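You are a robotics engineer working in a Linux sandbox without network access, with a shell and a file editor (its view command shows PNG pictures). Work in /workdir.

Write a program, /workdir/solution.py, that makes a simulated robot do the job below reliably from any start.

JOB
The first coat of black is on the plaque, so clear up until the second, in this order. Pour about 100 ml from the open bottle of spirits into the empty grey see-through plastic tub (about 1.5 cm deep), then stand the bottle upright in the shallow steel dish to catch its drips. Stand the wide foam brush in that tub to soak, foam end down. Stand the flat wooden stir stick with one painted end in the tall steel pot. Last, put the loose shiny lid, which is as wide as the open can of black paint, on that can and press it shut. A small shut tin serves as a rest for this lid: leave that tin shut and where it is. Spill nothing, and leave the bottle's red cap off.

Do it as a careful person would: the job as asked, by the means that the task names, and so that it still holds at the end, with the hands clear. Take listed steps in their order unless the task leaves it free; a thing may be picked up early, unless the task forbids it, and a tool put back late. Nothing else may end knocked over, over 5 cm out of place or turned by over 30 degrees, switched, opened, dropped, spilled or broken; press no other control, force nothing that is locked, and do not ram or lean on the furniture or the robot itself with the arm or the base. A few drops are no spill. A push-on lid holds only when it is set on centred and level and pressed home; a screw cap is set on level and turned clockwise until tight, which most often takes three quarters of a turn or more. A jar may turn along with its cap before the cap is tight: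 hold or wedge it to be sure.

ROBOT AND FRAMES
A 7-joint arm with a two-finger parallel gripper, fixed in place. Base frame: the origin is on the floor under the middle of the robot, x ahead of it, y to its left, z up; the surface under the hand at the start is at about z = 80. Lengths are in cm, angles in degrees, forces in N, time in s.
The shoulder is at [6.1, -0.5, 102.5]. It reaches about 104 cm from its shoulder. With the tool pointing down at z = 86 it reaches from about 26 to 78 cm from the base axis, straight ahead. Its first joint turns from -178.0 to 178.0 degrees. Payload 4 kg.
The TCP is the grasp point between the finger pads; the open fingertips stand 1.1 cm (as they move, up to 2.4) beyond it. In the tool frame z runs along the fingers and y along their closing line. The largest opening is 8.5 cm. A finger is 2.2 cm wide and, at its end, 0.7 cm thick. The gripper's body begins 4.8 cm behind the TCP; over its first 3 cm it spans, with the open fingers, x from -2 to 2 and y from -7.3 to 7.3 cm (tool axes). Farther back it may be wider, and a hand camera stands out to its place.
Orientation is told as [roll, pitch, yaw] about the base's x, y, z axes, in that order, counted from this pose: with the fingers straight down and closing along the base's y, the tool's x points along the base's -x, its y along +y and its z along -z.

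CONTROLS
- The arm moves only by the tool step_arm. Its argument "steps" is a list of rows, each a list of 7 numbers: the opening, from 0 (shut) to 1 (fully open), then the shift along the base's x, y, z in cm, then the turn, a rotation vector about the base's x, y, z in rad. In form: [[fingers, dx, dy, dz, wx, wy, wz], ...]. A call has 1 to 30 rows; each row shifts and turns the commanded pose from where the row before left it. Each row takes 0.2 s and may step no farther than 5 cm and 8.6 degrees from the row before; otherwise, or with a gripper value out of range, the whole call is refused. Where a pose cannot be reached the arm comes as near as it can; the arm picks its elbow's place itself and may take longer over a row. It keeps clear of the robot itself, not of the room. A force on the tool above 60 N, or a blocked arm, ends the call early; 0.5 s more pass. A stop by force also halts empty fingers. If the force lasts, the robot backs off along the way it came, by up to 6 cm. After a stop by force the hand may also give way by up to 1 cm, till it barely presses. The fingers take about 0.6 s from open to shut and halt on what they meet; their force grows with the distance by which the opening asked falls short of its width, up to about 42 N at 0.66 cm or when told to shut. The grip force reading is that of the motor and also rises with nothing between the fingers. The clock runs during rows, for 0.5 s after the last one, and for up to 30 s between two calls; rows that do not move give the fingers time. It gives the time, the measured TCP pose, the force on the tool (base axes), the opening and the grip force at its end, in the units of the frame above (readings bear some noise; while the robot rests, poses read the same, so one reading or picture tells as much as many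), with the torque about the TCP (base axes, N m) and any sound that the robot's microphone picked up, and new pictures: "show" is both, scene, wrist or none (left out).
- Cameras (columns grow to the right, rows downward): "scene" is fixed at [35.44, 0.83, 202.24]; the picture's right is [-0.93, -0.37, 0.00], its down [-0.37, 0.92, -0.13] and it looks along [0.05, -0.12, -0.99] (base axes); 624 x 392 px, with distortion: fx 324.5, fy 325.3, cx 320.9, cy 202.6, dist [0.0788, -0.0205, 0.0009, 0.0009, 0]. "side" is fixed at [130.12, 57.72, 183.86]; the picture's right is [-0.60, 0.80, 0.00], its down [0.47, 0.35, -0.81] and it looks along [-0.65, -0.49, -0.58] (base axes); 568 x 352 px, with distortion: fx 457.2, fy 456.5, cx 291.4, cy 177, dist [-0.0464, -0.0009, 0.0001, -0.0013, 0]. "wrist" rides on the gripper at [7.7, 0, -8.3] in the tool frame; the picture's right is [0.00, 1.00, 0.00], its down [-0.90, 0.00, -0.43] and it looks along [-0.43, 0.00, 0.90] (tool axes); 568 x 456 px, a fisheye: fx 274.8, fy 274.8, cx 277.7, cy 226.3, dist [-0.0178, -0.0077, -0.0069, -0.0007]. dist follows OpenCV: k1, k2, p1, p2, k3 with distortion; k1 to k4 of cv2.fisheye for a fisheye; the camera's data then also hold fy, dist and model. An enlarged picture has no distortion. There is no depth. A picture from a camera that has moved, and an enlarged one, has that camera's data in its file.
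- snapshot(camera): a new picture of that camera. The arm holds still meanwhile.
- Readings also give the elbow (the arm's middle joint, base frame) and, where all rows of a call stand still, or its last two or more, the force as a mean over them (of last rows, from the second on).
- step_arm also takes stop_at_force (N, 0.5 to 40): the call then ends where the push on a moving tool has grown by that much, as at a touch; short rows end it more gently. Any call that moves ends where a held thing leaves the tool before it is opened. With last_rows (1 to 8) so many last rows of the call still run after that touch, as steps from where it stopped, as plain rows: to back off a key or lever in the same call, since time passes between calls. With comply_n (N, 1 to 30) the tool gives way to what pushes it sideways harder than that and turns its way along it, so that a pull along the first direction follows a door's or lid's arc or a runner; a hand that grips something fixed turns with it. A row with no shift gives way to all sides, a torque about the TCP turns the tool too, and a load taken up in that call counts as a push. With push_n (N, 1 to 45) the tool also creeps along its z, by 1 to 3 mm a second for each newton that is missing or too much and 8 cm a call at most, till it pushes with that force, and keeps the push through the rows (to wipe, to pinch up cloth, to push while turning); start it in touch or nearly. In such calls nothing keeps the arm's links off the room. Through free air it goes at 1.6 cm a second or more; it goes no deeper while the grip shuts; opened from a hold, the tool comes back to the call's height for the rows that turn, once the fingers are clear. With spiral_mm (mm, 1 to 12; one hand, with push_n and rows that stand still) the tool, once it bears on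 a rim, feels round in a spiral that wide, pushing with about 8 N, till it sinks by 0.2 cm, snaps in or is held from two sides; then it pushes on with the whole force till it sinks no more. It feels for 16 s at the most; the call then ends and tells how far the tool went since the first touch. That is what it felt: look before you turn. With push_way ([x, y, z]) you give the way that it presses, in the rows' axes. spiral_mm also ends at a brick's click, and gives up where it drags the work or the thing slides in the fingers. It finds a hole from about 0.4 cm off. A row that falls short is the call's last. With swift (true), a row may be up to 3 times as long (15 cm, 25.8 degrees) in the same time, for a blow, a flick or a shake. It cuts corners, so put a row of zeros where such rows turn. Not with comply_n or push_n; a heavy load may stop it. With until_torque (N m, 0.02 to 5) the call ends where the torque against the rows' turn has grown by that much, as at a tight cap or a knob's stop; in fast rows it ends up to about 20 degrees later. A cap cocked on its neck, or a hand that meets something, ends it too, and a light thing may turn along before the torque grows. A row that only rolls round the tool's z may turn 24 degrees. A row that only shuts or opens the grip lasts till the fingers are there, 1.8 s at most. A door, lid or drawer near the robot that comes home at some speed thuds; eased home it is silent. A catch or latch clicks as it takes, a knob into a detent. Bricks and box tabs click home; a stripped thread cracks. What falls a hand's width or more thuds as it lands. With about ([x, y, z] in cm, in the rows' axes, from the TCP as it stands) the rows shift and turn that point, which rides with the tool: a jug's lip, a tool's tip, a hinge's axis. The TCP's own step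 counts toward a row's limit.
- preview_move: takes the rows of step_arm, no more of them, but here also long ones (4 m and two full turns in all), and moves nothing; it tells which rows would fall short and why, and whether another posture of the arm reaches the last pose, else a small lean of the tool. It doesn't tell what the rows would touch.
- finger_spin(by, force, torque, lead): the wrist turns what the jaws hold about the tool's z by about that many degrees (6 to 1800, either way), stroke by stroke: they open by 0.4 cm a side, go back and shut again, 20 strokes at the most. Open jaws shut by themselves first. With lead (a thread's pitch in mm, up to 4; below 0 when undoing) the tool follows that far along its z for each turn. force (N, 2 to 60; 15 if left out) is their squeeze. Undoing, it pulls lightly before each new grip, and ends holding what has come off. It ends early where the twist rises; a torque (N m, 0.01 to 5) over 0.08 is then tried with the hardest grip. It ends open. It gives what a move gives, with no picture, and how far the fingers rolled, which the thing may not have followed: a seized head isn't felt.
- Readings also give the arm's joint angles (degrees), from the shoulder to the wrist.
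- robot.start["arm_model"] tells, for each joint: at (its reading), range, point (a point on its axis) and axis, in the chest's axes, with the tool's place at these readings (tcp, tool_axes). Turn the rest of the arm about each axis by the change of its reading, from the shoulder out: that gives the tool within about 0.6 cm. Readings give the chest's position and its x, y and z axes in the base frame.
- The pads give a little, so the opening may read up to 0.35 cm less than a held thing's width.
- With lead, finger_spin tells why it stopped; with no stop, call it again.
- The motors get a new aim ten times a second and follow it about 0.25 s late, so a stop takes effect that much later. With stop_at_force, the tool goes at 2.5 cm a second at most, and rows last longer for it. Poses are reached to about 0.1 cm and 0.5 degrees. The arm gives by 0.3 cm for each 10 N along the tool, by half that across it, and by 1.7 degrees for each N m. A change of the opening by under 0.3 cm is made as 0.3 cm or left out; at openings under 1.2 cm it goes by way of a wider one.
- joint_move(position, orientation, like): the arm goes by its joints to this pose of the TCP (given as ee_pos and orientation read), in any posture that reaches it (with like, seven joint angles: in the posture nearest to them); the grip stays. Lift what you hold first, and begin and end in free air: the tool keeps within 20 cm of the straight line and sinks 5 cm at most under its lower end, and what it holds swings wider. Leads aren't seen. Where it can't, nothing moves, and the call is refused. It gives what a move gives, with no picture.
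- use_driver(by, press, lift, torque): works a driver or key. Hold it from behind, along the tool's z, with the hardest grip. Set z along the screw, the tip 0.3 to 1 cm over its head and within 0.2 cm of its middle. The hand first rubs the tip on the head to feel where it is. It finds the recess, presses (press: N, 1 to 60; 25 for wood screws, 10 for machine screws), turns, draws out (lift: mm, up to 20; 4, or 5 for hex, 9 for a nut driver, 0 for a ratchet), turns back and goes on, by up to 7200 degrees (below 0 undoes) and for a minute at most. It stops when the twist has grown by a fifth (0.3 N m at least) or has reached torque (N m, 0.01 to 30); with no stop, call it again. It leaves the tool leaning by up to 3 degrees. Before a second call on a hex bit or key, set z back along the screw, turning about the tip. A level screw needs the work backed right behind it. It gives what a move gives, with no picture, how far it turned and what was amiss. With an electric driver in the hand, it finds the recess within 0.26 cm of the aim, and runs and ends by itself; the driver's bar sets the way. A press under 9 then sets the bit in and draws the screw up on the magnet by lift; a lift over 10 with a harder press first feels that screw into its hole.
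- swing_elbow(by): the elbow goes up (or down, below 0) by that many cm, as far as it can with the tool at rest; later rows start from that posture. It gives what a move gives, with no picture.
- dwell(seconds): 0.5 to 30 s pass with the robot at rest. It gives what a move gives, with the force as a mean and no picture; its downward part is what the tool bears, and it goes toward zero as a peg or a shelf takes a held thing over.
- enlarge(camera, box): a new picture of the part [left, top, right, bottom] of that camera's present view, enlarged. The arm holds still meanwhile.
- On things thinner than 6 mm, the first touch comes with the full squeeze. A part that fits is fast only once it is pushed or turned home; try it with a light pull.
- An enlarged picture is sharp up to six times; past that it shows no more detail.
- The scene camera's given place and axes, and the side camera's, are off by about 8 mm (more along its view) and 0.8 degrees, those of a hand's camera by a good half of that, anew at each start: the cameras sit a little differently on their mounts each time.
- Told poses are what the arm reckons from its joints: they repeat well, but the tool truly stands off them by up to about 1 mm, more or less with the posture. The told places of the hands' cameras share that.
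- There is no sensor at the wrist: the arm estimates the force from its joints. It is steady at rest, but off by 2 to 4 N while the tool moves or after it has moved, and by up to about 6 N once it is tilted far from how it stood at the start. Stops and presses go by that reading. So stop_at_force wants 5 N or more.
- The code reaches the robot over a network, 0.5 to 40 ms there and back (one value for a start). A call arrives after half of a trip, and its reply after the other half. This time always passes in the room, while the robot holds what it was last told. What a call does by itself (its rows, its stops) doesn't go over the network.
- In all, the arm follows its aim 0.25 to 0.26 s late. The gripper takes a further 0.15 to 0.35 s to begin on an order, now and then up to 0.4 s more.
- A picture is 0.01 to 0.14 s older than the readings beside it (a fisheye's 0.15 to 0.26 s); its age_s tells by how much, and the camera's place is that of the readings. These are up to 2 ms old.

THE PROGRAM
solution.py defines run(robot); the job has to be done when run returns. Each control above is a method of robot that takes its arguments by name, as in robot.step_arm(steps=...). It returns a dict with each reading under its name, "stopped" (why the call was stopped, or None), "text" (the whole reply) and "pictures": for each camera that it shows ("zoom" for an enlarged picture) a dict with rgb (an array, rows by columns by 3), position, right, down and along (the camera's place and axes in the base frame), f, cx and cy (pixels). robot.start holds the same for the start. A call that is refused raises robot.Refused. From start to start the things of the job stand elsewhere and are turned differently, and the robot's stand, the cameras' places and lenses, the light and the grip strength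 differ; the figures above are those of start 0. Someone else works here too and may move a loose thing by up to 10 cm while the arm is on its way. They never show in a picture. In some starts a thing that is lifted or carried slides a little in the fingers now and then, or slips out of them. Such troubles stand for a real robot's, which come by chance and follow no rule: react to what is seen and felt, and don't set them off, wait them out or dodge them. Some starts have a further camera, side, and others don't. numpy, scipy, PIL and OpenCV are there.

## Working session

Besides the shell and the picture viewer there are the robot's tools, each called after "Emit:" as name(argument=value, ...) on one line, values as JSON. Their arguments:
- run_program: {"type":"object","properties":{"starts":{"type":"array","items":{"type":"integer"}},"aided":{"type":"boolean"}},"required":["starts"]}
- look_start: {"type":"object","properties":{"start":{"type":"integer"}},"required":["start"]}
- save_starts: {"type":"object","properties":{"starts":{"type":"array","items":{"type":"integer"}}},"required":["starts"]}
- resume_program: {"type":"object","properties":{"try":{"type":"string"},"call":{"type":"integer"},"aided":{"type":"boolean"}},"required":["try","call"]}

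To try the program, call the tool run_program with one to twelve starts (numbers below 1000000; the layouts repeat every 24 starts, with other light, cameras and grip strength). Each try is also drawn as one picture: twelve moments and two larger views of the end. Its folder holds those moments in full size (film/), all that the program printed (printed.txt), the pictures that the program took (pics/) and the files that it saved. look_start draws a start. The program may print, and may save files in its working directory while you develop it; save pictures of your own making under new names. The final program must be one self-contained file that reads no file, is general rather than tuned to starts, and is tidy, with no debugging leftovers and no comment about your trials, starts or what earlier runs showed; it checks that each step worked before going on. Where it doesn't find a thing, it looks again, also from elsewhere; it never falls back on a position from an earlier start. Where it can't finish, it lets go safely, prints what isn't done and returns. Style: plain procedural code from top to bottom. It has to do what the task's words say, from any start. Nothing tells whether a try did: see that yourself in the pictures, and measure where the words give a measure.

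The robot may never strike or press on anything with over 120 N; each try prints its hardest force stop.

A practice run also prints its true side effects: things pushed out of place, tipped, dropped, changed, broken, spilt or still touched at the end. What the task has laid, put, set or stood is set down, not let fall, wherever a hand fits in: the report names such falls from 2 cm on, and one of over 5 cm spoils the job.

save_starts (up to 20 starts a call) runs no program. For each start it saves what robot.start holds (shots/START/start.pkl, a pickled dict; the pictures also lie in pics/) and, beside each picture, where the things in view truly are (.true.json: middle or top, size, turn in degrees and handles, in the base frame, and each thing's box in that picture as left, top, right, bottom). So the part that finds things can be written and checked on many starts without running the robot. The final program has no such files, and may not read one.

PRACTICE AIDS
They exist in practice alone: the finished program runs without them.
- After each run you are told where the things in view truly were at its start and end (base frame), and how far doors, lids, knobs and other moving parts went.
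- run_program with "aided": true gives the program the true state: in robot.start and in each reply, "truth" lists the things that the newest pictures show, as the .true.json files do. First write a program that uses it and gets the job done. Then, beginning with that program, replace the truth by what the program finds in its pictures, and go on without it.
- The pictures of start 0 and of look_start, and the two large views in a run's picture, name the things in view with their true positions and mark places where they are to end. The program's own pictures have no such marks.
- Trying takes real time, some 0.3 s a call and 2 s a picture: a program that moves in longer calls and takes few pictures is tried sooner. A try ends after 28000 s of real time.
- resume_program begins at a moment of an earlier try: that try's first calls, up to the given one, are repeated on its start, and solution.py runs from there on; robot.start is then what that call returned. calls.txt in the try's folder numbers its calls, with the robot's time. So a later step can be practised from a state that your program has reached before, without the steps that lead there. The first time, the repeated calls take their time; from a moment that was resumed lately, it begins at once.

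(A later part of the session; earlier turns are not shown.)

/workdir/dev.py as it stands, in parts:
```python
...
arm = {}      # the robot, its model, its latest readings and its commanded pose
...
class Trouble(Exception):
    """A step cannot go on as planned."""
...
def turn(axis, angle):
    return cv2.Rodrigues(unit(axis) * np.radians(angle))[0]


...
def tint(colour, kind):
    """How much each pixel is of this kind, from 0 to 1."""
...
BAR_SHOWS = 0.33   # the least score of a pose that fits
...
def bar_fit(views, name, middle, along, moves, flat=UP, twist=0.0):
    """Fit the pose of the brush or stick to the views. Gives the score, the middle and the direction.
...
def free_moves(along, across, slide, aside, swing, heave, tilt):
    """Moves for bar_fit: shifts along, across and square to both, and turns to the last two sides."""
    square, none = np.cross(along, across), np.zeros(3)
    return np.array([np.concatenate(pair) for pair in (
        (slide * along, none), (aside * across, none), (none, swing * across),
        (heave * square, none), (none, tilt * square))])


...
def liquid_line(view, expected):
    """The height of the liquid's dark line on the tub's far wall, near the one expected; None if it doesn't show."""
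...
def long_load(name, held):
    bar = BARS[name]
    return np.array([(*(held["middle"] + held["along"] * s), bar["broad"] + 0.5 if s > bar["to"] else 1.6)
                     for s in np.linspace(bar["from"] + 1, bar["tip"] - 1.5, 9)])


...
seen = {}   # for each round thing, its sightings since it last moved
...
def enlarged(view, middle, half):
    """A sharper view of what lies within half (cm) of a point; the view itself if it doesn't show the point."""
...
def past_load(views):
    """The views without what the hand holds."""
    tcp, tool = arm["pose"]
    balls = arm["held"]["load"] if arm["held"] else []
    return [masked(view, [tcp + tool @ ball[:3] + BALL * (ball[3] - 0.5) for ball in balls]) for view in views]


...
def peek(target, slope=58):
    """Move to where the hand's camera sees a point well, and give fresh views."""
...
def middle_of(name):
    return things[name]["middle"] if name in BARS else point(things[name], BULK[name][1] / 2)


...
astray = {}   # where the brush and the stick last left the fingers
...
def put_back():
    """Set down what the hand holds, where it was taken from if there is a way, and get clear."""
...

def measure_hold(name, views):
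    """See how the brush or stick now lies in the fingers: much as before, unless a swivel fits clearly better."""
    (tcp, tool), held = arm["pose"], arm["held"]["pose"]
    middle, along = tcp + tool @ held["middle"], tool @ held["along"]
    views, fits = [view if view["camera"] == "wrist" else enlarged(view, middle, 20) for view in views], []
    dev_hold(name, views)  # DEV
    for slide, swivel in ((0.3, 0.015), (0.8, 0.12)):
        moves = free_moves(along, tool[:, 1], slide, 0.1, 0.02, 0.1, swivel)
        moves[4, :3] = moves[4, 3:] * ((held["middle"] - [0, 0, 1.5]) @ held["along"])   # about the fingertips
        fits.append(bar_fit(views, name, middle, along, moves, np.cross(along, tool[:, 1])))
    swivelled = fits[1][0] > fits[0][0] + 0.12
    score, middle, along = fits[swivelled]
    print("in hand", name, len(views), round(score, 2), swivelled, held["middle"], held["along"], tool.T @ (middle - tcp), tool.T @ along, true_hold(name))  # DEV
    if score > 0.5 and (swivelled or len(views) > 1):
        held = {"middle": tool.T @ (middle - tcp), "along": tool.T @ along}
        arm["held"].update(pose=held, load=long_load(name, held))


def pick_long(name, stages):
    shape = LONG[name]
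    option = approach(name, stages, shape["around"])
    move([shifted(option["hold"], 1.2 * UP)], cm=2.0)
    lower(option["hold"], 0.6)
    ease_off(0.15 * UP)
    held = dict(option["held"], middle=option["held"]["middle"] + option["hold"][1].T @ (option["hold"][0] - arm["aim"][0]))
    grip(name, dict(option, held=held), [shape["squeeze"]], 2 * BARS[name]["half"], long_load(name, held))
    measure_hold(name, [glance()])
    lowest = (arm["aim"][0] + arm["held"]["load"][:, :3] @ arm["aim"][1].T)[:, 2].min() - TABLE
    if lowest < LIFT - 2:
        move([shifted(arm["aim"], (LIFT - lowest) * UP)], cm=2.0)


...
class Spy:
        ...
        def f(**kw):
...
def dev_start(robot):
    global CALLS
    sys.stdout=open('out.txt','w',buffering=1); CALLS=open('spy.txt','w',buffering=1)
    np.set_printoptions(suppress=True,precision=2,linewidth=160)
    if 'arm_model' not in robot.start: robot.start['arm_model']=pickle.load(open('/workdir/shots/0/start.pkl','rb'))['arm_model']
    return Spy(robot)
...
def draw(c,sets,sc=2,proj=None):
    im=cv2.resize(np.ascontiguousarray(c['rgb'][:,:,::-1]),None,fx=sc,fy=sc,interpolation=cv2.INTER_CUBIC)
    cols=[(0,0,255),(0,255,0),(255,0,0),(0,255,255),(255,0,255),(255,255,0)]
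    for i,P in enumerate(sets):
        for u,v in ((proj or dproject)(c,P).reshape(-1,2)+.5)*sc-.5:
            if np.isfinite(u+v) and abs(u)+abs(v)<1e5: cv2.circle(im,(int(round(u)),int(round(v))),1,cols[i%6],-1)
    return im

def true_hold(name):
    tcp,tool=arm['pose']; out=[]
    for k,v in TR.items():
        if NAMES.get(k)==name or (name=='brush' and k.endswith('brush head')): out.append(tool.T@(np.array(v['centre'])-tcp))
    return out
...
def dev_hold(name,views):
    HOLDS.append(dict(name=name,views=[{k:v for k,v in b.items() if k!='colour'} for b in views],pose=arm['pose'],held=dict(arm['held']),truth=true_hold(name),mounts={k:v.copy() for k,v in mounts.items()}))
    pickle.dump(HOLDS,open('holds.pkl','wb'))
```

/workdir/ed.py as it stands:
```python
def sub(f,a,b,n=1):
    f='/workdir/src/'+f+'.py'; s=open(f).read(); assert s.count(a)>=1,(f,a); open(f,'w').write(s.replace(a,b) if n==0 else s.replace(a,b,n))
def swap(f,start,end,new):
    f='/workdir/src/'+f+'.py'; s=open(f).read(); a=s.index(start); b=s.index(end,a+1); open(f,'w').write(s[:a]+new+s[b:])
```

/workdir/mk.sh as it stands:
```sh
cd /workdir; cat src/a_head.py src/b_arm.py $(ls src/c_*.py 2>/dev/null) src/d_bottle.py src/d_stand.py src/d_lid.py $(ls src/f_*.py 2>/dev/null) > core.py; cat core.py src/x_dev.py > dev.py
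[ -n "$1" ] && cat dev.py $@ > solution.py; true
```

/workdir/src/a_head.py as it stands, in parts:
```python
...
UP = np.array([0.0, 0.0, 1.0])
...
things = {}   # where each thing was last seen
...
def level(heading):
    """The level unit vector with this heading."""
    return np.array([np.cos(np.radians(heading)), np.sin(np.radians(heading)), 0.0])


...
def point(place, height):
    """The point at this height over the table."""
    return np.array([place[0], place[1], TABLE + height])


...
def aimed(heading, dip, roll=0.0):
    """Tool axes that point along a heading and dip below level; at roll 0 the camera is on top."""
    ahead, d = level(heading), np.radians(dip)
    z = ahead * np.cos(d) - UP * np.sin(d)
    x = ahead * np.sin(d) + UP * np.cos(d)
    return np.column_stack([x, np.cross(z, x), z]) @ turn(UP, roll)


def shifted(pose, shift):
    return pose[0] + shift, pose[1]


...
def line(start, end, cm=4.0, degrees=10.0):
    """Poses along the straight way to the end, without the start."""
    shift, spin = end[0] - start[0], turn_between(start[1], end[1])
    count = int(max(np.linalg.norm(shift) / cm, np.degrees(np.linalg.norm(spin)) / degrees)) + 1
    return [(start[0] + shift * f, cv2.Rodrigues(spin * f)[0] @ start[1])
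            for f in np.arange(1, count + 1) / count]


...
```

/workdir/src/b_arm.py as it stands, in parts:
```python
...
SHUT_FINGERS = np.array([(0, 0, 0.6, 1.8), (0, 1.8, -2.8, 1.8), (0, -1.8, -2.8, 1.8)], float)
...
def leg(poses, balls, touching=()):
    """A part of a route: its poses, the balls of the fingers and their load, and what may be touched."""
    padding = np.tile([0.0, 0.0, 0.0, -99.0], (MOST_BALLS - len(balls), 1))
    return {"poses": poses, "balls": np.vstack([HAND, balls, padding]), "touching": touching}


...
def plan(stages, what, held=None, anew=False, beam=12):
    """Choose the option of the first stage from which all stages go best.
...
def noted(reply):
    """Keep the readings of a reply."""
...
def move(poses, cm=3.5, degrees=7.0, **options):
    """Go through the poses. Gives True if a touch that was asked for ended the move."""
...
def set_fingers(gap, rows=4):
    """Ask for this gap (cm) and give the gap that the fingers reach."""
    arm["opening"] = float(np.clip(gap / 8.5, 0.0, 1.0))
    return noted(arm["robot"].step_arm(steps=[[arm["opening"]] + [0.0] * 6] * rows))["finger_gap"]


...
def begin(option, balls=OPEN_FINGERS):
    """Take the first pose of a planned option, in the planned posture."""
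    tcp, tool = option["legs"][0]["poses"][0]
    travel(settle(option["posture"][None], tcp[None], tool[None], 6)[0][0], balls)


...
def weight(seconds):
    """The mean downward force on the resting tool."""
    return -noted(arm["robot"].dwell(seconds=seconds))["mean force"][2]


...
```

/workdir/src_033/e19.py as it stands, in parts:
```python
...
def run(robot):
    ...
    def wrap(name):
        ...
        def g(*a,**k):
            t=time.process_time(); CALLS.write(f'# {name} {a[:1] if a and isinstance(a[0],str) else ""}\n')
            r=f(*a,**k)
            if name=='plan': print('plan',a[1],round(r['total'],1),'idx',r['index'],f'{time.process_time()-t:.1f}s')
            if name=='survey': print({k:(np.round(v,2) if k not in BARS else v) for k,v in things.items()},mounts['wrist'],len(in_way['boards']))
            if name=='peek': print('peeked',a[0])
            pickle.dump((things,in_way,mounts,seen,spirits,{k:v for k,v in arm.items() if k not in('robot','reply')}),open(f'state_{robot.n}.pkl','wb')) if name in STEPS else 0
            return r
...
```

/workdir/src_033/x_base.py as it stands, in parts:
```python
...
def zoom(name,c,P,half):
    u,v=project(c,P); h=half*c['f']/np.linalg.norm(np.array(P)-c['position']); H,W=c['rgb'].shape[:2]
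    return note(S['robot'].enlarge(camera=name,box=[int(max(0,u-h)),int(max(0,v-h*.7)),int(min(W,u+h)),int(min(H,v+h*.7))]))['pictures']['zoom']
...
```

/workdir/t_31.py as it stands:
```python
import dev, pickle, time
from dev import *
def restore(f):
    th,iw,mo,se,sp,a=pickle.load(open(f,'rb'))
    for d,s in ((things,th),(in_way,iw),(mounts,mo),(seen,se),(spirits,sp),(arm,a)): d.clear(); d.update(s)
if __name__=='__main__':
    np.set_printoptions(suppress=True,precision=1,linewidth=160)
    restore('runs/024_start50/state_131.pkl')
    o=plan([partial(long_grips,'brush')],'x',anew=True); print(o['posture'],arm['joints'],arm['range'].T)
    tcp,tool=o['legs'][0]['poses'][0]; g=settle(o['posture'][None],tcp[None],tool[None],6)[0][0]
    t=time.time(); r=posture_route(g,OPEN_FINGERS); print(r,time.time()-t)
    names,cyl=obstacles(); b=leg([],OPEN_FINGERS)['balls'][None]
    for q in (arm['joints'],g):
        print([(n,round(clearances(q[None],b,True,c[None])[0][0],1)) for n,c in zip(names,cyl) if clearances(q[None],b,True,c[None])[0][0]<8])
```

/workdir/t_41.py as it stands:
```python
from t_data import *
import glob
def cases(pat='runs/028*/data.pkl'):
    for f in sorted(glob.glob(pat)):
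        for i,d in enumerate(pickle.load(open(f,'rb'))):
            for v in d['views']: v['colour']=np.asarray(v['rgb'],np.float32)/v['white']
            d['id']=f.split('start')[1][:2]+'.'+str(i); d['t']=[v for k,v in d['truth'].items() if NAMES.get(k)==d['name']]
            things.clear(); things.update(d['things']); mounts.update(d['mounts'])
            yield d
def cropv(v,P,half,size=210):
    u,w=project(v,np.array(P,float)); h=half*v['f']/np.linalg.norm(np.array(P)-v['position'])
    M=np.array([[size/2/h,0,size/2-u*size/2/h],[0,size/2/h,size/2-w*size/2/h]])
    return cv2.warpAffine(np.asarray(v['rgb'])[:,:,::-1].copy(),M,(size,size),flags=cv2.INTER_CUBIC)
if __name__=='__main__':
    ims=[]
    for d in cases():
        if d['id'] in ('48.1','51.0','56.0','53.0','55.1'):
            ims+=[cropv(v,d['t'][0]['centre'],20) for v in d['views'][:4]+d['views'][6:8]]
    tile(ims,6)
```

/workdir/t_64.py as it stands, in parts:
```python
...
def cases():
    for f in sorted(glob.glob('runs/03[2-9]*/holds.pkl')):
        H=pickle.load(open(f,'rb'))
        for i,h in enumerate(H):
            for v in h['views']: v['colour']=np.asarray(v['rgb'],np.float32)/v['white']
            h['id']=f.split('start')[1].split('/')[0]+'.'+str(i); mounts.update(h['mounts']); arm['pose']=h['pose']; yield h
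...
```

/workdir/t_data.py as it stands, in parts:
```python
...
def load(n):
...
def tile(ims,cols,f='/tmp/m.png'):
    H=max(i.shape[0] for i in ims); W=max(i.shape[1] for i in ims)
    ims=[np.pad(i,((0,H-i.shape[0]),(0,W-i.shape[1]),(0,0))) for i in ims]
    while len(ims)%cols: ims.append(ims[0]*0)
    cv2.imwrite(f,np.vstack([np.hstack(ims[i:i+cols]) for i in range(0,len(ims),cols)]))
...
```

View /tmp/m.png

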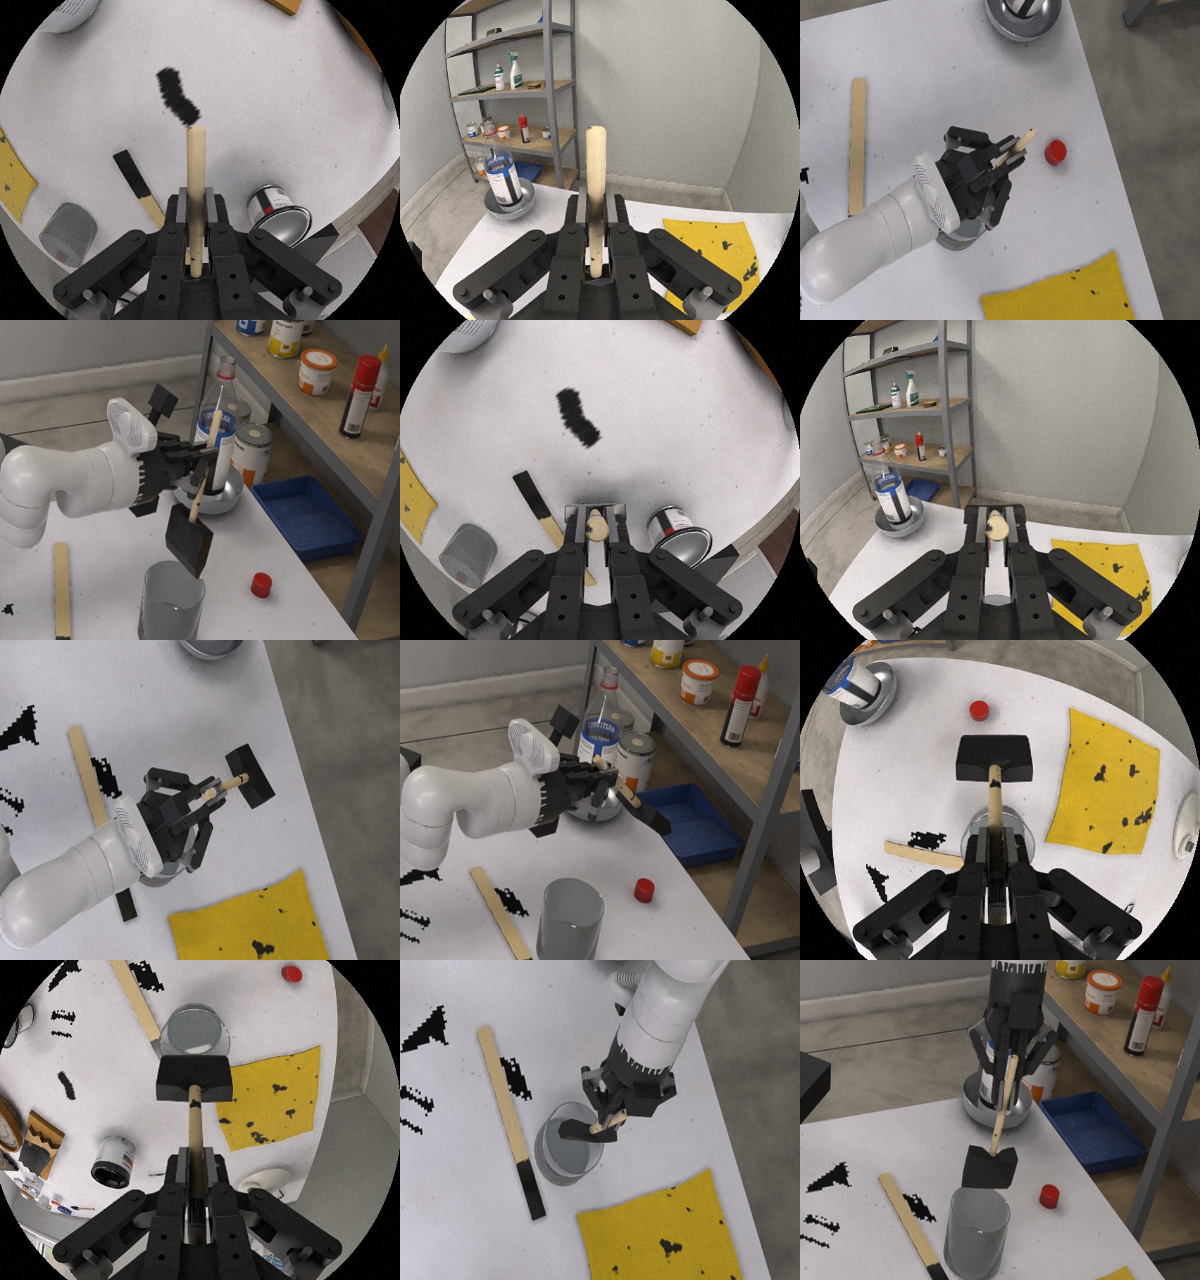

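```bash
cd /workdir && grep -h "^in hand" runs/033*/out.txt | awk '{print $3,$4,$5}' | sort | awk '{a[$1" "$2]=a[$1" "$2]" "$3} END{for(k in a) print k":"a[k]}'; cat > /tmp/p.py <<'EOF'
from ed import *
swap('f_2steps','def measure_hold','def pick_long','''def fit_hold(name, views, swivel, slide, spread):
    """Fit the held brush or stick, from where it would lie had it swivelled about the fingertips by this angle."""
    (tcp, tool), held = arm["pose"], arm["held"]["pose"]
    beyond = (held["middle"] - [0, 0, 1.5]) @ held["along"]
    along = tool @ turn([0, 1, 0], swivel) @ held["along"]
    middle = tcp + tool @ (held["middle"] - beyond * held["along"]) + beyond * along
    moves = free_moves(along, tool[:, 1], slide, 0.1, 0.02, slide / 3, spread)
    moves[4, :3] = beyond * moves[4, 3:]
    return bar_fit(views, name, middle, along, moves, np.cross(along, tool[:, 1]))


def measure_hold(name, views):
    """See how the brush or stick lies in the fingers. Gives by how many degrees it has swivelled since last seen."""
    (tcp, tool), held = arm["pose"], arm["held"]["pose"]
    views = [view if view["camera"] == "wrist" else enlarged(view, tcp + tool @ held["middle"], 20) for view in views]
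    dev_hold(name, views)  # DEV
    fits = [fit_hold(name, views, 0, 0.3, 0.015), fit_hold(name, views, 0, 0.8, 0.12)]
    if max(fit[0] for fit in fits) < 0.5:
        fits += [fit_hold(name, views, swivel, 0.8, 0.15) for swivel in (-80, -60, -40, -20, 20, 40, 60, 80)]
    score, middle, along = max(fits, key=lambda fit: fit[0] + 0.12 * (fit is fits[0]))
    print("in hand", name, len(views), np.round([fit[0] for fit in fits], 2), held["middle"], held["along"], tool.T @ (middle - tcp), tool.T @ along, true_hold(name))  # DEV
    if score < BAR_SHOWS:
        put_back()
        raise Trouble(f"the {name} is not to be seen in the fingers")
    pose = {"middle": tool.T @ (middle - tcp), "along": tool.T @ along}
    arm["held"].update(pose=pose, load=long_load(name, pose))
    return float(np.degrees(np.arccos(min(pose["along"] @ held["along"], 1.0))))


''')
EOF
python /tmp/p.py && sh mk.sh; cat > t_72.py <<'EOF'
from t_64 import *
import dev
cv2.setNumThreads(1)
for i,h in enumerate(cases()):
    if i%2!=int(sys.argv[1]): continue
    name=h['name']; held=h['held']['pose']; tcp,tool=h['pose']; T=h['truth']; arm['held']=h['held']
    for views in [h['views']]+([h['views'][:2]] if len(h['views'])>2 else []):
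        fits = [fit_hold(name, views, 0, 0.3, 0.015), fit_hold(name, views, 0, 0.8, 0.12)]
        if max(f[0] for f in fits)<.5: fits += [fit_hold(name, views, swivel, 0.8, 0.15) for swivel in (-80, -60, -40, -20, 20, 40, 60, 80)]
        s,m,a=max(fits, key=lambda fit: fit[0] + 0.12 * (fit is fits[0]))
        L=8.35*(name=='brush'); t=T[-1]; m,a=tool.T@(m-tcp),tool.T@a
        e0=np.linalg.norm(held['middle']+L*held['along']-t); e=np.linalg.norm(m+L*a-t)
        print(h['id'],name,len(views),np.round([f[0] for f in fits],2),f'prior {e0:.1f} fit {e:.1f}','<<' if e>.8 or s<.55 else '')
EOF
export OMP_NUM_THREADS=1 OPENBLAS_NUM_THREADS=1; python t_72.py 0 > /tmp/a0.txt 2>&1 & python t_72.py 1 > /tmp/a1.txt 2>&1; wait; cat /tmp/a0.txt /tmp/a1.txt | grep -c .;  cat /tmp/a0.txt /tmp/a1.txt | grep "<<\|Error" | sort; cat /tmp/a0.txt /tmp/a1.txt | grep -v "<<" | awk '{k=$2" "$3; n[k]++; p[k]+=$(NF-2); f[k]+=$NF} END{for(k in n) print k,n[k],p[k]/n[k],f[k]/n[k]}'
```

```text
stick 1: 0.85 0.91 0.93 0.93 0.94 0.97 0.99 0.99 0.99 0.99 0.99 1.0
stick 2: 0.41 0.47 0.71 0.72 0.72
stick 3: 0.6 0.7 0.7 0.72 0.75 0.77
brush 1: 0.23 0.43 0.73 0.83 0.86 0.87 0.9 0.94 0.94 0.94 0.95 0.97 0.98
brush 2: 0.43 0.63 0.91 0.94 0.94
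brush 3: 0.1 0.52 0.52 0.53 0.56 0.71 0.84
118
122.0 brush 1 [0.93 0.95] prior 0.3 fit 0.8 <<
130.1 brush 3 [0.79 0.81] prior 0.4 fit 1.0 <<
132.1 brush 2 [0.9  0.92] prior 0.4 fit 0.9 <<
133.0 brush 1 [0.9  0.93] prior 0.9 fit 1.4 <<
133.1 brush 2 [0.92 0.92] prior 0.9 fit 1.1 <<
135.0 brush 1 [0.06 0.23 0.   0.   0.   0.   0.23 0.   0.   0.24] prior 12.6 fit 3.0 <<
135.1 brush 2 [0.16 0.18 0.38 0.24 0.23 0.24 0.24 0.73 0.73 0.71] prior 12.7 fit 1.8 <<
135.1 brush 3 [0.1  0.11 0.29 0.19 0.18 0.15 0.39 0.73 0.7  0.68] prior 12.7 fit 0.8 <<
135.1 brush 3 [0.77 0.77] prior 0.8 fit 1.0 <<
136.0 brush 1 [0.66 0.85] prior 3.5 fit 0.9 <<
136.1 brush 2 [0.43 0.46 0.24 0.23 0.44 0.49 0.4  0.62 0.54 0.22] prior 0.5 fit 2.8 <<
136.3 stick 2 [0.52 0.53] prior 0.2 fit 0.3 <<
137.0 brush 1 [0.87 0.87] prior 0.8 fit 0.8 <<
137.1 brush 2 [0.9 0.9] prior 1.5 fit 1.1 <<
140.1 brush 2 [0.73 0.94] prior 1.0 fit 1.3 <<
140.1 brush 3 [0.68 0.84] prior 1.0 fit 1.3 <<
141.0 brush 1 [0.42 0.46 0.32 0.33 0.33 0.33 0.   0.68 0.57 0.24] prior 0.1 fit 9.5 <<
141.1 brush 2 [0.32 0.32 0.22 0.33 0.37 0.29 0.5  0.23 0.26 0.11] prior 0.1 fit 0.8 <<
141.1 brush 3 [0.52 0.52] prior 0.1 fit 0.5 <<
143.1 brush 2 [0.53 0.53] prior 0.1 fit 0.3 <<
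143.1 brush 3 [0.52 0.51] prior 0.1 fit 0.3 <<
146.0 brush 1 [0.94 0.96] prior 0.3 fit 0.9 <<
146.1 brush 2 [0.52 0.58] prior 0.3 fit 0.9 <<
148.0 brush 1 [0.97 0.98] prior 0.8 fit 1.0 <<
148.1 brush 2 [0.51 0.54] prior 1.1 fit 1.0 <<
148.1 brush 3 [0.53 0.59] prior 1.1 fit 0.7 <<
stick 1 24 0.229167 0.241667
stick 2 20 0.32 0.205
stick 3 11 0.290909 0.118182
brush 1 17 0.323529 0.458824
brush 2 14 0.364286 0.571429
brush 3 6 0.45 0.566667
```

```bash
cd /workdir && cat > /tmp/v.py <<'EOF'
import sys; sys.path.insert(0,'/workdir')
from t_64 import *
from t_41 import cropv, tile
ims=[]
for h in cases():
    if h['id'] in('141.0','141.1','136.1','148.1') and h['name']=='brush':
        held=h['held']['pose']; tcp,tool=h['pose']; print(h['id'],len(h['views']),held)
        for v in h['views'][:2]:
            P=tcp+(held['middle']+np.outer(np.linspace(-9.2,5.3,15),held['along']))@tool.T
            im=draw(v,[P+tool[:,1]*.55,P-tool[:,1]*.55],1,project); w=(tint(v['colour'],'pale wood')*v['clear']*200+40*v['clear']).astype(np.uint8)
            ims+=[cv2.resize(im,(300,240)),cv2.resize(np.dstack([w]*3),(300,240))]
tile(ims,4)
EOF
python /tmp/v.py
```

```text
136.1 2 {'middle': array([-3.92,  0.02,  1.5 ]), 'along': array([-1.  ,  0.  , -0.03])}
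136.1 2 {'middle': array([-4.  ,  0.16,  2.5 ]), 'along': array([-0.98,  0.  ,  0.18])}
141.0 1 {'middle': array([-4.71, -0.01,  5.47]), 'along': array([-0.84, -0.  ,  0.55])}
141.1 3 {'middle': array([-4.71, -0.01,  5.47]), 'along': array([-0.84, -0.  ,  0.55])}
148.1 3 {'middle': array([2.63, 0.01, 4.05]), 'along': array([0.84, 0.  , 0.55])}
```

View /tmp/m.png

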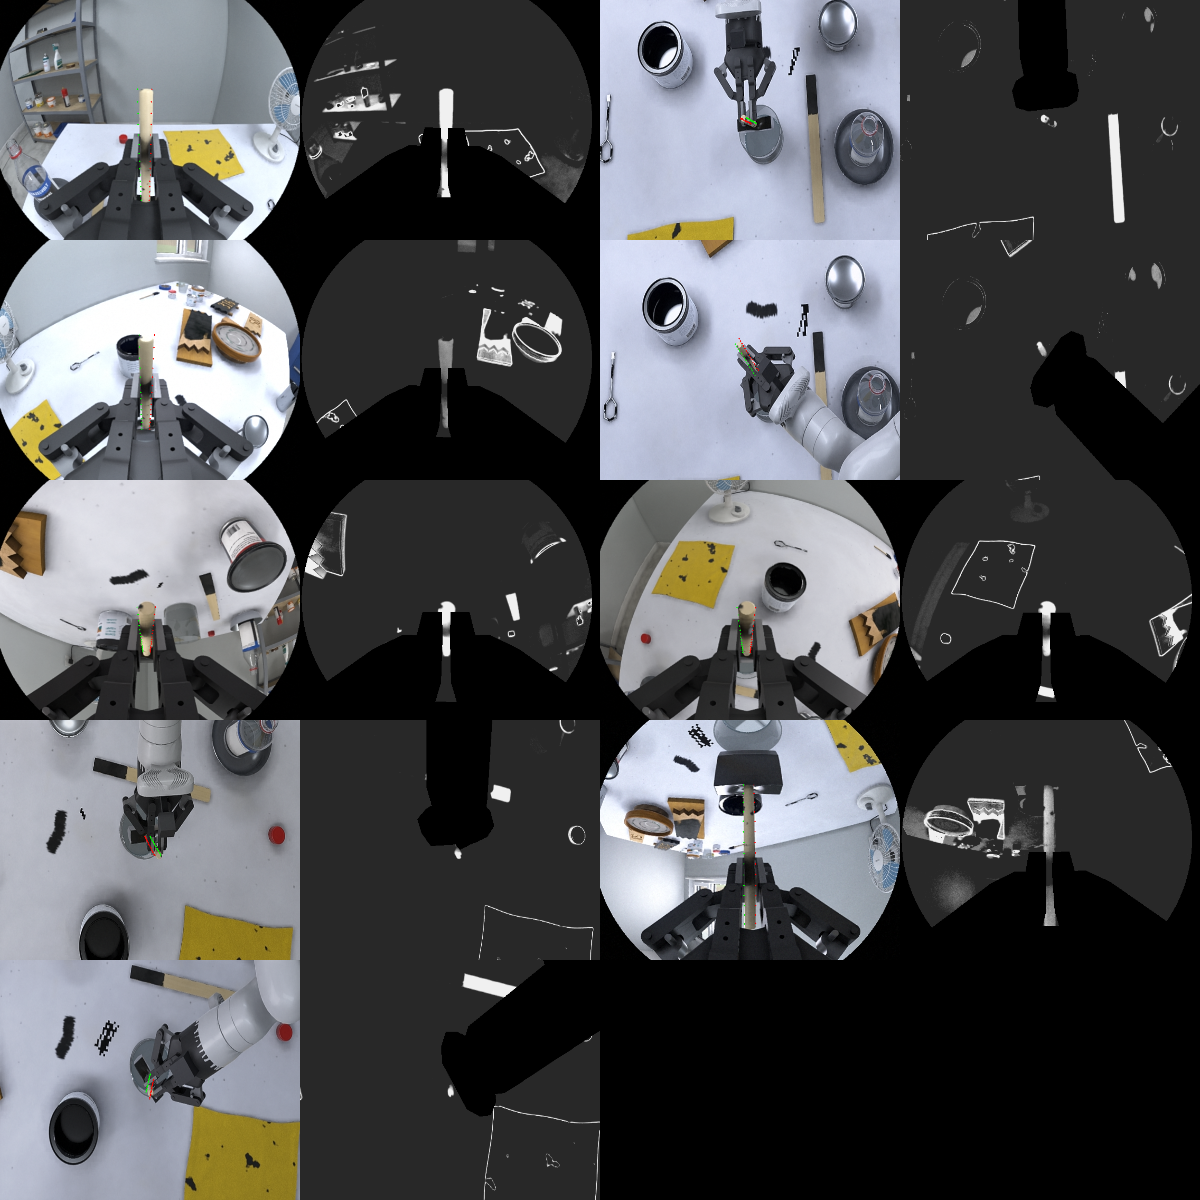

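```bash
cd /workdir && cat > /tmp/p.py <<'EOF'
from ed import *
swap('f_2steps','def fit_hold','def pick_long','''def measure_hold(name, views):
    """See how the brush or stick now lies in the fingers: much as before, unless a swivel fits clearly better."""
    (tcp, tool), held = arm["pose"], arm["held"]["pose"]
    middle, along = tcp + tool @ held["middle"], tool @ held["along"]
    views, fits = [view if view["camera"] == "wrist" else enlarged(view, middle, 20) for view in views], []
    dev_hold(name, views)  # DEV
    for slide, swivel in ((0.3, 0.015), (0.8, 0.12)):
        moves = free_moves(along, tool[:, 1], slide, 0.1, 0.02, 0.1, swivel)
        moves[4, :3] = moves[4, 3:] * ((held["middle"] - [0, 0, 1.5]) @ held["along"])   # about the fingertips
        fits.append(bar_fit(views, name, middle, along, moves, np.cross(along, tool[:, 1])))
    swivelled = fits[1][0] > fits[0][0] + 0.12
    score, middle, along = fits[swivelled]
    print("in hand", name, len(views), np.round([fit[0] for fit in fits], 2), held["middle"], held["along"], tool.T @ (middle - tcp), tool.T @ along, true_hold(name))  # DEV
    if score < 0.5 and 0 < fits[0][0] < 0.22:
        put_back()
        raise Trouble(f"the {name} has shifted far in the fingers")
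    if score > 0.5 and (swivelled or len(views) > 1):
        held = {"middle": tool.T @ (middle - tcp), "along": tool.T @ along}
        arm["held"].update(pose=held, load=long_load(name, held))


''')
EOF
python /tmp/p.py && sh mk.sh; grep -n "line" runs/033_start146/out.txt; grep "^  pour" runs/033_start146/out.txt | awk '{print $2,$3,$4,$(NF-4),$(NF-3),$(NF-2),$(NF-1),$NF}' | tail -45 | tr '\n' ';'; ls runs/033_start146/pics | grep zoom.png | head -3
```

```text
57:poured 99 fill 312 line 2.2437590459859287
75.0 75.1 117.6 -3.73] [ 0. 3. 364.];75.0 75.1 118.7 -3.69] [ 2. 7. 425.];75.0 75.1 119.7 -3.69] [ 1. 2. 374.];75.0 75.1 120.7 -3.68] [ 1. 1. 374.];78.0 77.8 122.8 -4.85] [ 3. 8. 374.];78.0 77.7 123.8 -4.85] [ 0. 1. 326.];78.0 77.7 124.8 -4.86] [ 0. 0. 320.];78.0 77.7 125.8 -4.85] [ 0. 0. 321.];80.0 80.0 127.8 -4.18] [ 1. 4. 321.];80.0 80.0 128.9 -4.16] [ 1. 2. 317.];80.0 80.0 129.9 -4.16] [ 1. 1. 306.];80.0 80.0 130.9 -4.16] [ 0. 0. 302.];82.0 82.0 133.0 -3.56] [ 2. 6. 302.];82.0 82.0 134.0 -3.58] [ 0. 0. 268.];82.0 82.0 135.0 -3.57] [ 0. 0. 268.];82.0 82.0 136.0 -3.56] [ 0. 0. 269.];84.0 84.0 138.1 ] [ 1. 6. 269.];84.0 84.0 139.1 -4.32] [ 0. 0. 239.];84.0 84.0 140.1 -4.33] [ 0. 0. 237.];84.0 84.0 141.1 -4.33] [ 0. 0. 236.];86.0 85.8 143.1 -3.66] [ 1. 6. 236.];86.0 85.8 144.1 ] [ 0. 0. 212.];86.0 85.8 145.2 -3.72] [ 0. 0. 209.];86.0 85.8 146.2 -3.72] [ 0. 0. 209.];88.0 87.8 148.2 -3.17] [ 1. 8. 209.];88.0 87.8 149.2 -3.06] [ 15. 32. 294.];88.0 87.8 150.3 -3.03] [ 19. 24. 293.];88.0 87.8 151.3 -2.98] [ 28. 23. 306.];88.0 87.8 152.3 -2.94] [ 34. 19. 309.];89.9 89.7 154.4 -3.96] [ 49. 60. 309.];89.9 89.6 155.4 -3.81] [ 61. 47. 310.];89.9 89.6 156.4 -3.71] [ 71. 38. 312.];89.9 89.6 157.4 -3.66] [ 78. 31. 311.];89.9 89.6 158.5 -3.63] [ 84. 25. 311.];89.9 89.6 159.5 ]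 [ 88. 20. 311.];89.9 89.6 160.5 -3.55] [ 92. 16. 311.];89.9 89.6 161.5 -3.51] [ 96. 13. 312.];142_zoom.png
198_zoom.png
199_zoom.png
```

```bash
cd /workdir && cat > /tmp/v.py <<'EOF'
import sys; sys.path.insert(0,'/workdir')
from t_60 import *
from t_41 import tile
ims=[]
for n in (146,141,143,147):
    d=f'runs/033_start{n}'; f=sorted(glob.glob(d+'/pics/*zoom.png'))[0]; print(n,[l for l in open(d+'/out.txt') if l.startswith('poured')])
    ims.append(cv2.resize(cv2.imread(f),(500,500)))
tile(ims,2)
EOF
python /tmp/v.py
```

```text
146 ['poured 99 fill 312 line 2.2437590459859287\n']
141 ['poured 98 fill 324 line 1.803318061302244\n']
143 ['poured 97 fill 279 line 2.019121301943011\n']
147 ['poured 97 fill 315 line 1.7565588483935375\n']
```

View /tmp/m.png

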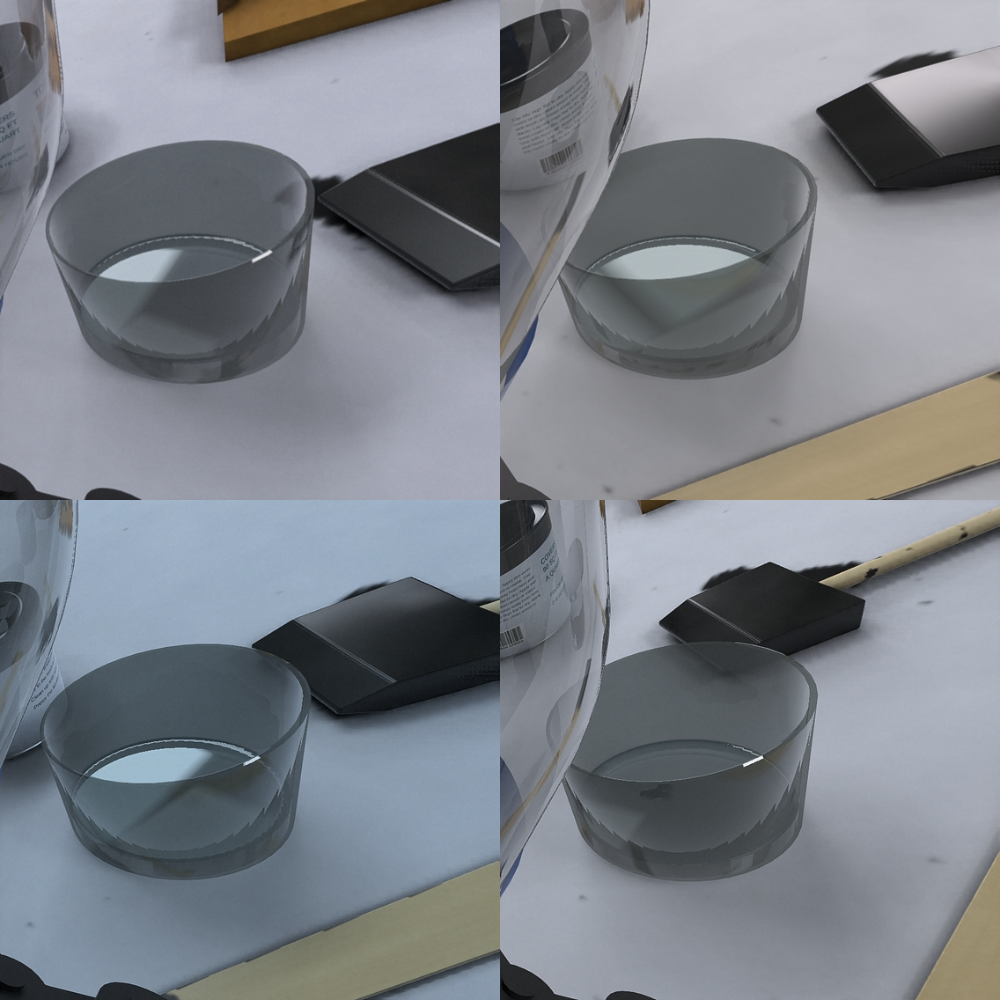

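```bash
cd /workdir && grep -l -i "dump\|tub" src/e1[2-7].py; cat src/e13.py; ls runs/033_start146/*.pkl runs/031*/ | head -30; cat runs/031_start105/printed.txt | head; grep -n "^# \(pour\|stand_bottle\|stand_long\)" -B1 runs/033_start146/spy.txt | cut -c1-80
```

```text
src/e12.py
src/e14.py
src/e17.py
def run(robot):
    import traceback
    robot=dev_setup(robot); arm.update(held=None,cameras=['wrist'],opening=6.31/8.5)
    H={'foot':-9.5*aimed(0,12).T@UP,'dip':12}
    def see(tag):
        sc,h=bottle_in_hand(look(['wrist'])[0],H); t=TR.get('spirits bottle')
        print(tag,arm['reply']['time_s'],round(sc,2),aimed(0,h['dip'])@h['foot'],round(h['dip'],1),arm['reply']['finger_gap'],np.array(t['centre'])-arm['pose'][0])
    try:
        see('gripped'); p=arm['aim']
        for k in range(1,6): move([shifted(p,2.5*k*UP)],cm=.6); see('up')
        p=arm['aim']
        for k in range(10): move([shifted(p,np.array([6,8,0.])*(k%2==0))],cm=1); see('side')
        for k in range(4): move([shifted(p,-5*UP*(k%2==0))],cm=2); see('updown')
    except Exception: print(traceback.format_exc()[-1500:])
runs/033_start146/holds.pkl
runs/033_start146/state_124.pkl
runs/033_start146/state_145.pkl
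runs/033_start146/state_185.pkl
runs/033_start146/state_19.pkl
runs/033_start146/state_223.pkl
runs/033_start146/state_268.pkl

runs/031_start105/:
calls.txt
data.pkl
film
film.png
out.txt
pics
printed.txt
solution.py
spy.txt

runs/031_start106/:
calls.txt
data.pkl
film
film.png
out.txt
pics
printed.txt
solution.py
spy.txt

13-17 dwell t=24.6 p=[13.73, -35.73, 125.59] o=[0.0, 18.1, 102.2] F=[1.86, -0.44
14:# pour 
--
93-120 dwell t=171.7 p=[58.74, 37.51, 103.95] o=[-70.8, 50.6, 86.7] F=[1.38, -2.
94:# stand_bottle 
--
109-142 dwell t=197.3 p=[34.55, 28.44, 104.55] o=[0.4, 78.2, -81.7] F=[-1.0, -0.
110:# stand_long ('brush',)
--
139-182 dwell t=267.5 p=[58.73, 26.5, 113.41] o=[-1.7, -65.5, -58.4] F=[3.0, -2.
140:# stand_long ('stick',)
```

```bash
cd /workdir && diff <(sed -n '/^import pickle/,$p' runs/031_start105/solution.py) src/x_dev.py | grep "^<" | cut -c1-260
```

```text
< def run(robot):
<     import traceback
<     global WANTED
<     robot=dev_start(robot); D={'views':[]}
<     try:
<         arm.update(robot=robot, held=None, opening=1.0, cameras=["wrist"] + [c for c in ("scene", "side") if c in robot.start["pictures"]])
<         load_model(robot.start); noted(robot.start); arm["aim"]=arm["pose"]
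<         survey()
<         for k in range(3):
<             try: pour(); break
<             except Trouble as e: print(e); recover(e)
<         print('final',likely(spirits['poured']))
<         stand_bottle()
<         def dumps(*_):
<             out=[]
<             for h in range(0,360,30):
<                 for sd in (-1,1):
<                     for hh in (25,40):
<                       for ax in (0,90,180,270):
<                         hold=point(things['tub']+4.9*level(h)[:2],8.5),aimed(h+90*sd,90); up=shifted(hold,hh*UP)
<                         tips=[(up[0],turn(level(h+ax),a)@up[1]) for a in range(-10,-111,-10)]
<                         out.append({'hold':hold,'up':up,'tips':tips,'legs':[leg([up]+line(up,hold)+line(hold,up)+tips,SHUT_FINGERS,['tub'])]})
<             return out
<         o=plan([dumps],'dump',anew=True); set_fingers(3); begin(o); move([o['hold']],cm=2); set_fingers(0); move([o['up']],cm=2); move(o['tips'],degrees=4); weight(8)
<     except Exception: print(traceback.format_exc()[-1500:])
```

```bash
cd /workdir && cat > src/e20.py <<'EOF'
def resumed(robot):
    import glob
    for f in sorted(glob.glob('/workdir/runs/0[3-9]*/state_*.pkl')):
        S=pickle.load(open(f,'rb'))
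        if np.linalg.norm(S[5]['pose'][0]-robot.start['ee_pos'])<.02: break
    else: raise SystemExit('no state')
    print('state',f)
    for d,s in zip((things,in_way,mounts,seen,spirits,arm),S): d.update(s)
    if len(S)>6: astray.update(S[6])
    arm['robot']=robot; noted(robot.start)
def run(robot):
    import traceback
    robot=dev_start(robot)
    try:
        resumed(robot)
        m=middle_of('tub'); V=peek(m,50); z=past_load([enlarged(V[0],m,8)])[0]; print('line',liquid_line(z,2.0))
        def dumps(*_):
            out=[]
            for h in range(0,360,30):
                for sd in (-1,1):
                    for hh in (25,40):
                      for ax in (0,90,180,270):
                        hold=point(things['tub']+4.9*level(h)[:2],8.5),aimed(h+90*sd,90); up=shifted(hold,hh*UP)
                        tips=[(up[0],turn(level(h+ax),a)@up[1]) for a in range(-10,-111,-10)]
                        out.append({'hold':hold,'up':up,'tips':tips,'legs':[leg([up]+line(up,hold)+line(hold,up)+tips,SHUT_FINGERS,['tub'])]})
            return out
        o=plan([dumps],'dump',anew=True); set_fingers(3); begin(o); move([o['hold']],cm=2); set_fingers(0); move([o['up']],cm=2); move(o['tips'],degrees=4); weight(8)
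    except Exception: print(traceback.format_exc()[-1500:])
EOF
sed -i "s/{k:v for k,v in arm.items() if k not in('robot','reply')}),open/{k:v for k,v in arm.items() if k not in('robot','reply')},astray),open/" src/e19.py; cat t_31.py | grep -A4 "def restore"; sh mk.sh src/e20.py
```

```text
def restore(f):
    th,iw,mo,se,sp,a=pickle.load(open(f,'rb'))
    for d,s in ((things,th),(in_way,iw),(mounts,mo),(seen,se),(spirits,sp),(arm,a)): d.clear(); d.update(s)
if __name__=='__main__':
    np.set_printoptions(suppress=True,precision=1,linewidth=160)
```

Emit:
resume_program(try="033_start146", call=145, aided=true)

```text
start 146: the program crashed; ended at 197 s after 0 calls; force stops 0; side effects: none; picture: runs/034_start146/film.png
truly, at the start (base frame, cm): spirits bottle middle [60.4, 52.6, 92.1], turned 118.0 degrees; rinsing tub middle [64.1, 17.1, 84.7], turned -16.0 degrees; dish top [33.5, 36.2, 80.4], turned -177.0 degrees; wide foam brush middle [53.0, -0.4, 80.8], turned 57.0 degrees; stir stick middle [48.0, 28.6, 80.2], turned 79.0 degrees; brush pot middle [31.8, -12.4, 85.2], turned -108.0 degrees; black enamel can middle [85.1, 6.7, 85.4], turned -48.0 degrees; black enamel can lid middle [38.0, 5.0, 87.9], turned -90.0 degrees; small enamel tin middle [38.0, 5.0, 83.5], turned -90.0 degrees; wide foam brush head middle [57.6, 6.5, 81.1]
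truly, at the end (base frame, cm): spirits bottle middle [33.6, 36.1, 92.5], turned -158.0 degrees; rinsing tub middle [64.1, 17.1, 84.7], turned -16.0 degrees; wide foam brush middle [53.0, -0.4, 80.8], turned 57.0 degrees; stir stick middle [48.0, 28.6, 80.2], turned 79.0 degrees; brush pot middle [31.8, -12.4, 85.2], turned -108.0 degrees; black enamel can middle [85.1, 6.7, 85.4], turned -48.0 degrees; steel parts dish middle [33.5, 36.2, 82.0], turned -177.0 degrees; black enamel can lid middle [38.0, 5.0, 87.9], turned -90.0 degrees; small enamel tin middle [38.0, 5.0, 83.5], turned -90.0 degrees; wide foam brush head middle [57.6, 6.5, 81.1]; lid middle [50.0, 60.0, 81.1], turned -90.0 degrees
truly, parts that move: turntable tray turns from 0 (shut) to 360 (open) degrees: -0 at the start, -0 to -0 on the way, -0 at the end
no state
```

```bash
cd /workdir && python - <<'EOF'
from ed import *
swap('e20','    for f in sorted','    print(','''    L=[(np.linalg.norm(pickle.load(open(f,'rb'))[5]['pose'][0]-robot.start['ee_pos']),f) for f in glob.glob('/workdir/runs/0[3-9][3-9]*/state_*.pkl')+glob.glob('/workdir/runs/0[4-9]*/state_*.pkl')]
    print(sorted(L)[:2],robot.start['ee_pos']); f=min(L)[1]; S=pickle.load(open(f,'rb'))
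''')
sub('../t_31',"th,iw,mo,se,sp,a=pickle.load(open(f,'rb'))","th,iw,mo,se,sp,a=pickle.load(open(f,'rb'))[:6]")
EOF
sh mk.sh src/e20.py; sed -n 140,146p runs/033_start146/calls.txt | cut -c1-150; cat runs/034_start146/out.txt; python -c "
import pickle;print(pickle.load(open('runs/033_start146/state_145.pkl','rb'))[5]['pose'][0])"; ls -ld /workdir /workdir/runs /workdir/runs/033_start146 runs/033_start146/state_145.pkl
```

```text
140 194.1 s step_arm
141 196.3 s step_arm
142 197.3 s dwell
143 197.3 s snapshot
144 197.4 s snapshot
145 197.4 s snapshot
146 198.8 s dwell
[ 34.55  28.44 104.55]
drwxr-xr-x   9 agent agent  4096 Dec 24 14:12 /workdir
drwxr-xr-x 158 agent agent  4096 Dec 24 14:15 /workdir/runs
drwxr-xr-x   4 agent agent  4096 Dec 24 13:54 /workdir/runs/033_start146
-rw-r--r--   1 agent agent 21489 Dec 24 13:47 runs/033_start146/state_145.pkl
```

Emit:
resume_program(try="033_start146", call=145, aided=true)

```text
start 146: the program ran to its end; ended at 240 s after 18 calls; force stops 0; side effects: rinse jar tipped; spilled 126 ml or g; rinse jar was pushed out of place; rinse jar is still touched; something was spilt; picture: runs/035_start146/film.png
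truly, at the start (base frame, cm): spirits bottle middle [60.4, 52.6, 92.1], turned 118.0 degrees; rinsing tub middle [64.1, 17.1, 84.7], turned -16.0 degrees; dish top [33.5, 36.2, 80.4], turned -177.0 degrees; wide foam brush middle [53.0, -0.4, 80.8], turned 57.0 degrees; stir stick middle [48.0, 28.6, 80.2], turned 79.0 degrees; brush pot middle [31.8, -12.4, 85.2], turned -108.0 degrees; black enamel can middle [85.1, 6.7, 85.4], turned -48.0 degrees; black enamel can lid middle [38.0, 5.0, 87.9], turned -90.0 degrees; small enamel tin middle [38.0, 5.0, 83.5], turned -90.0 degrees; wide foam brush head middle [57.6, 6.5, 81.1]
truly, at the end (base frame, cm): spirits bottle middle [33.6, 36.1, 92.5], turned -158.0 degrees; rinsing tub middle [64.0, 20.6, 114.9], turned 5.0 degrees; wide foam brush middle [53.0, -0.4, 80.8], turned 57.0 degrees; stir stick middle [48.0, 28.6, 80.2], turned 79.0 degrees; brush pot middle [31.8, -12.4, 85.2], turned -108.0 degrees; black enamel can middle [85.1, 6.7, 85.4], turned -48.0 degrees; wide foam brush head middle [57.6, 6.5, 81.1]; black enamel can lid middle [38.0, 5.0, 87.9], turned -90.0 degrees; small enamel tin middle [38.0, 5.0, 83.5], turned -90.0 degrees
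truly, parts that move: turntable tray turns from 0 (shut) to 360 (open) degrees: -0 at the start, -0 to -0 on the way, -0 at the end
```

```bash
cd /workdir && cat runs/035_start146/out.txt | cut -c1-300
```

```text
[(np.float64(0.02999999999999877), '/workdir/runs/033_start146/state_145.pkl'), (np.float64(7.089471066306706), '/workdir/runs/033_start141/state_145.pkl')] [34.57, 28.45, 104.53]
state /workdir/runs/033_start146/state_145.pkl
line 2.1496062316456515
```

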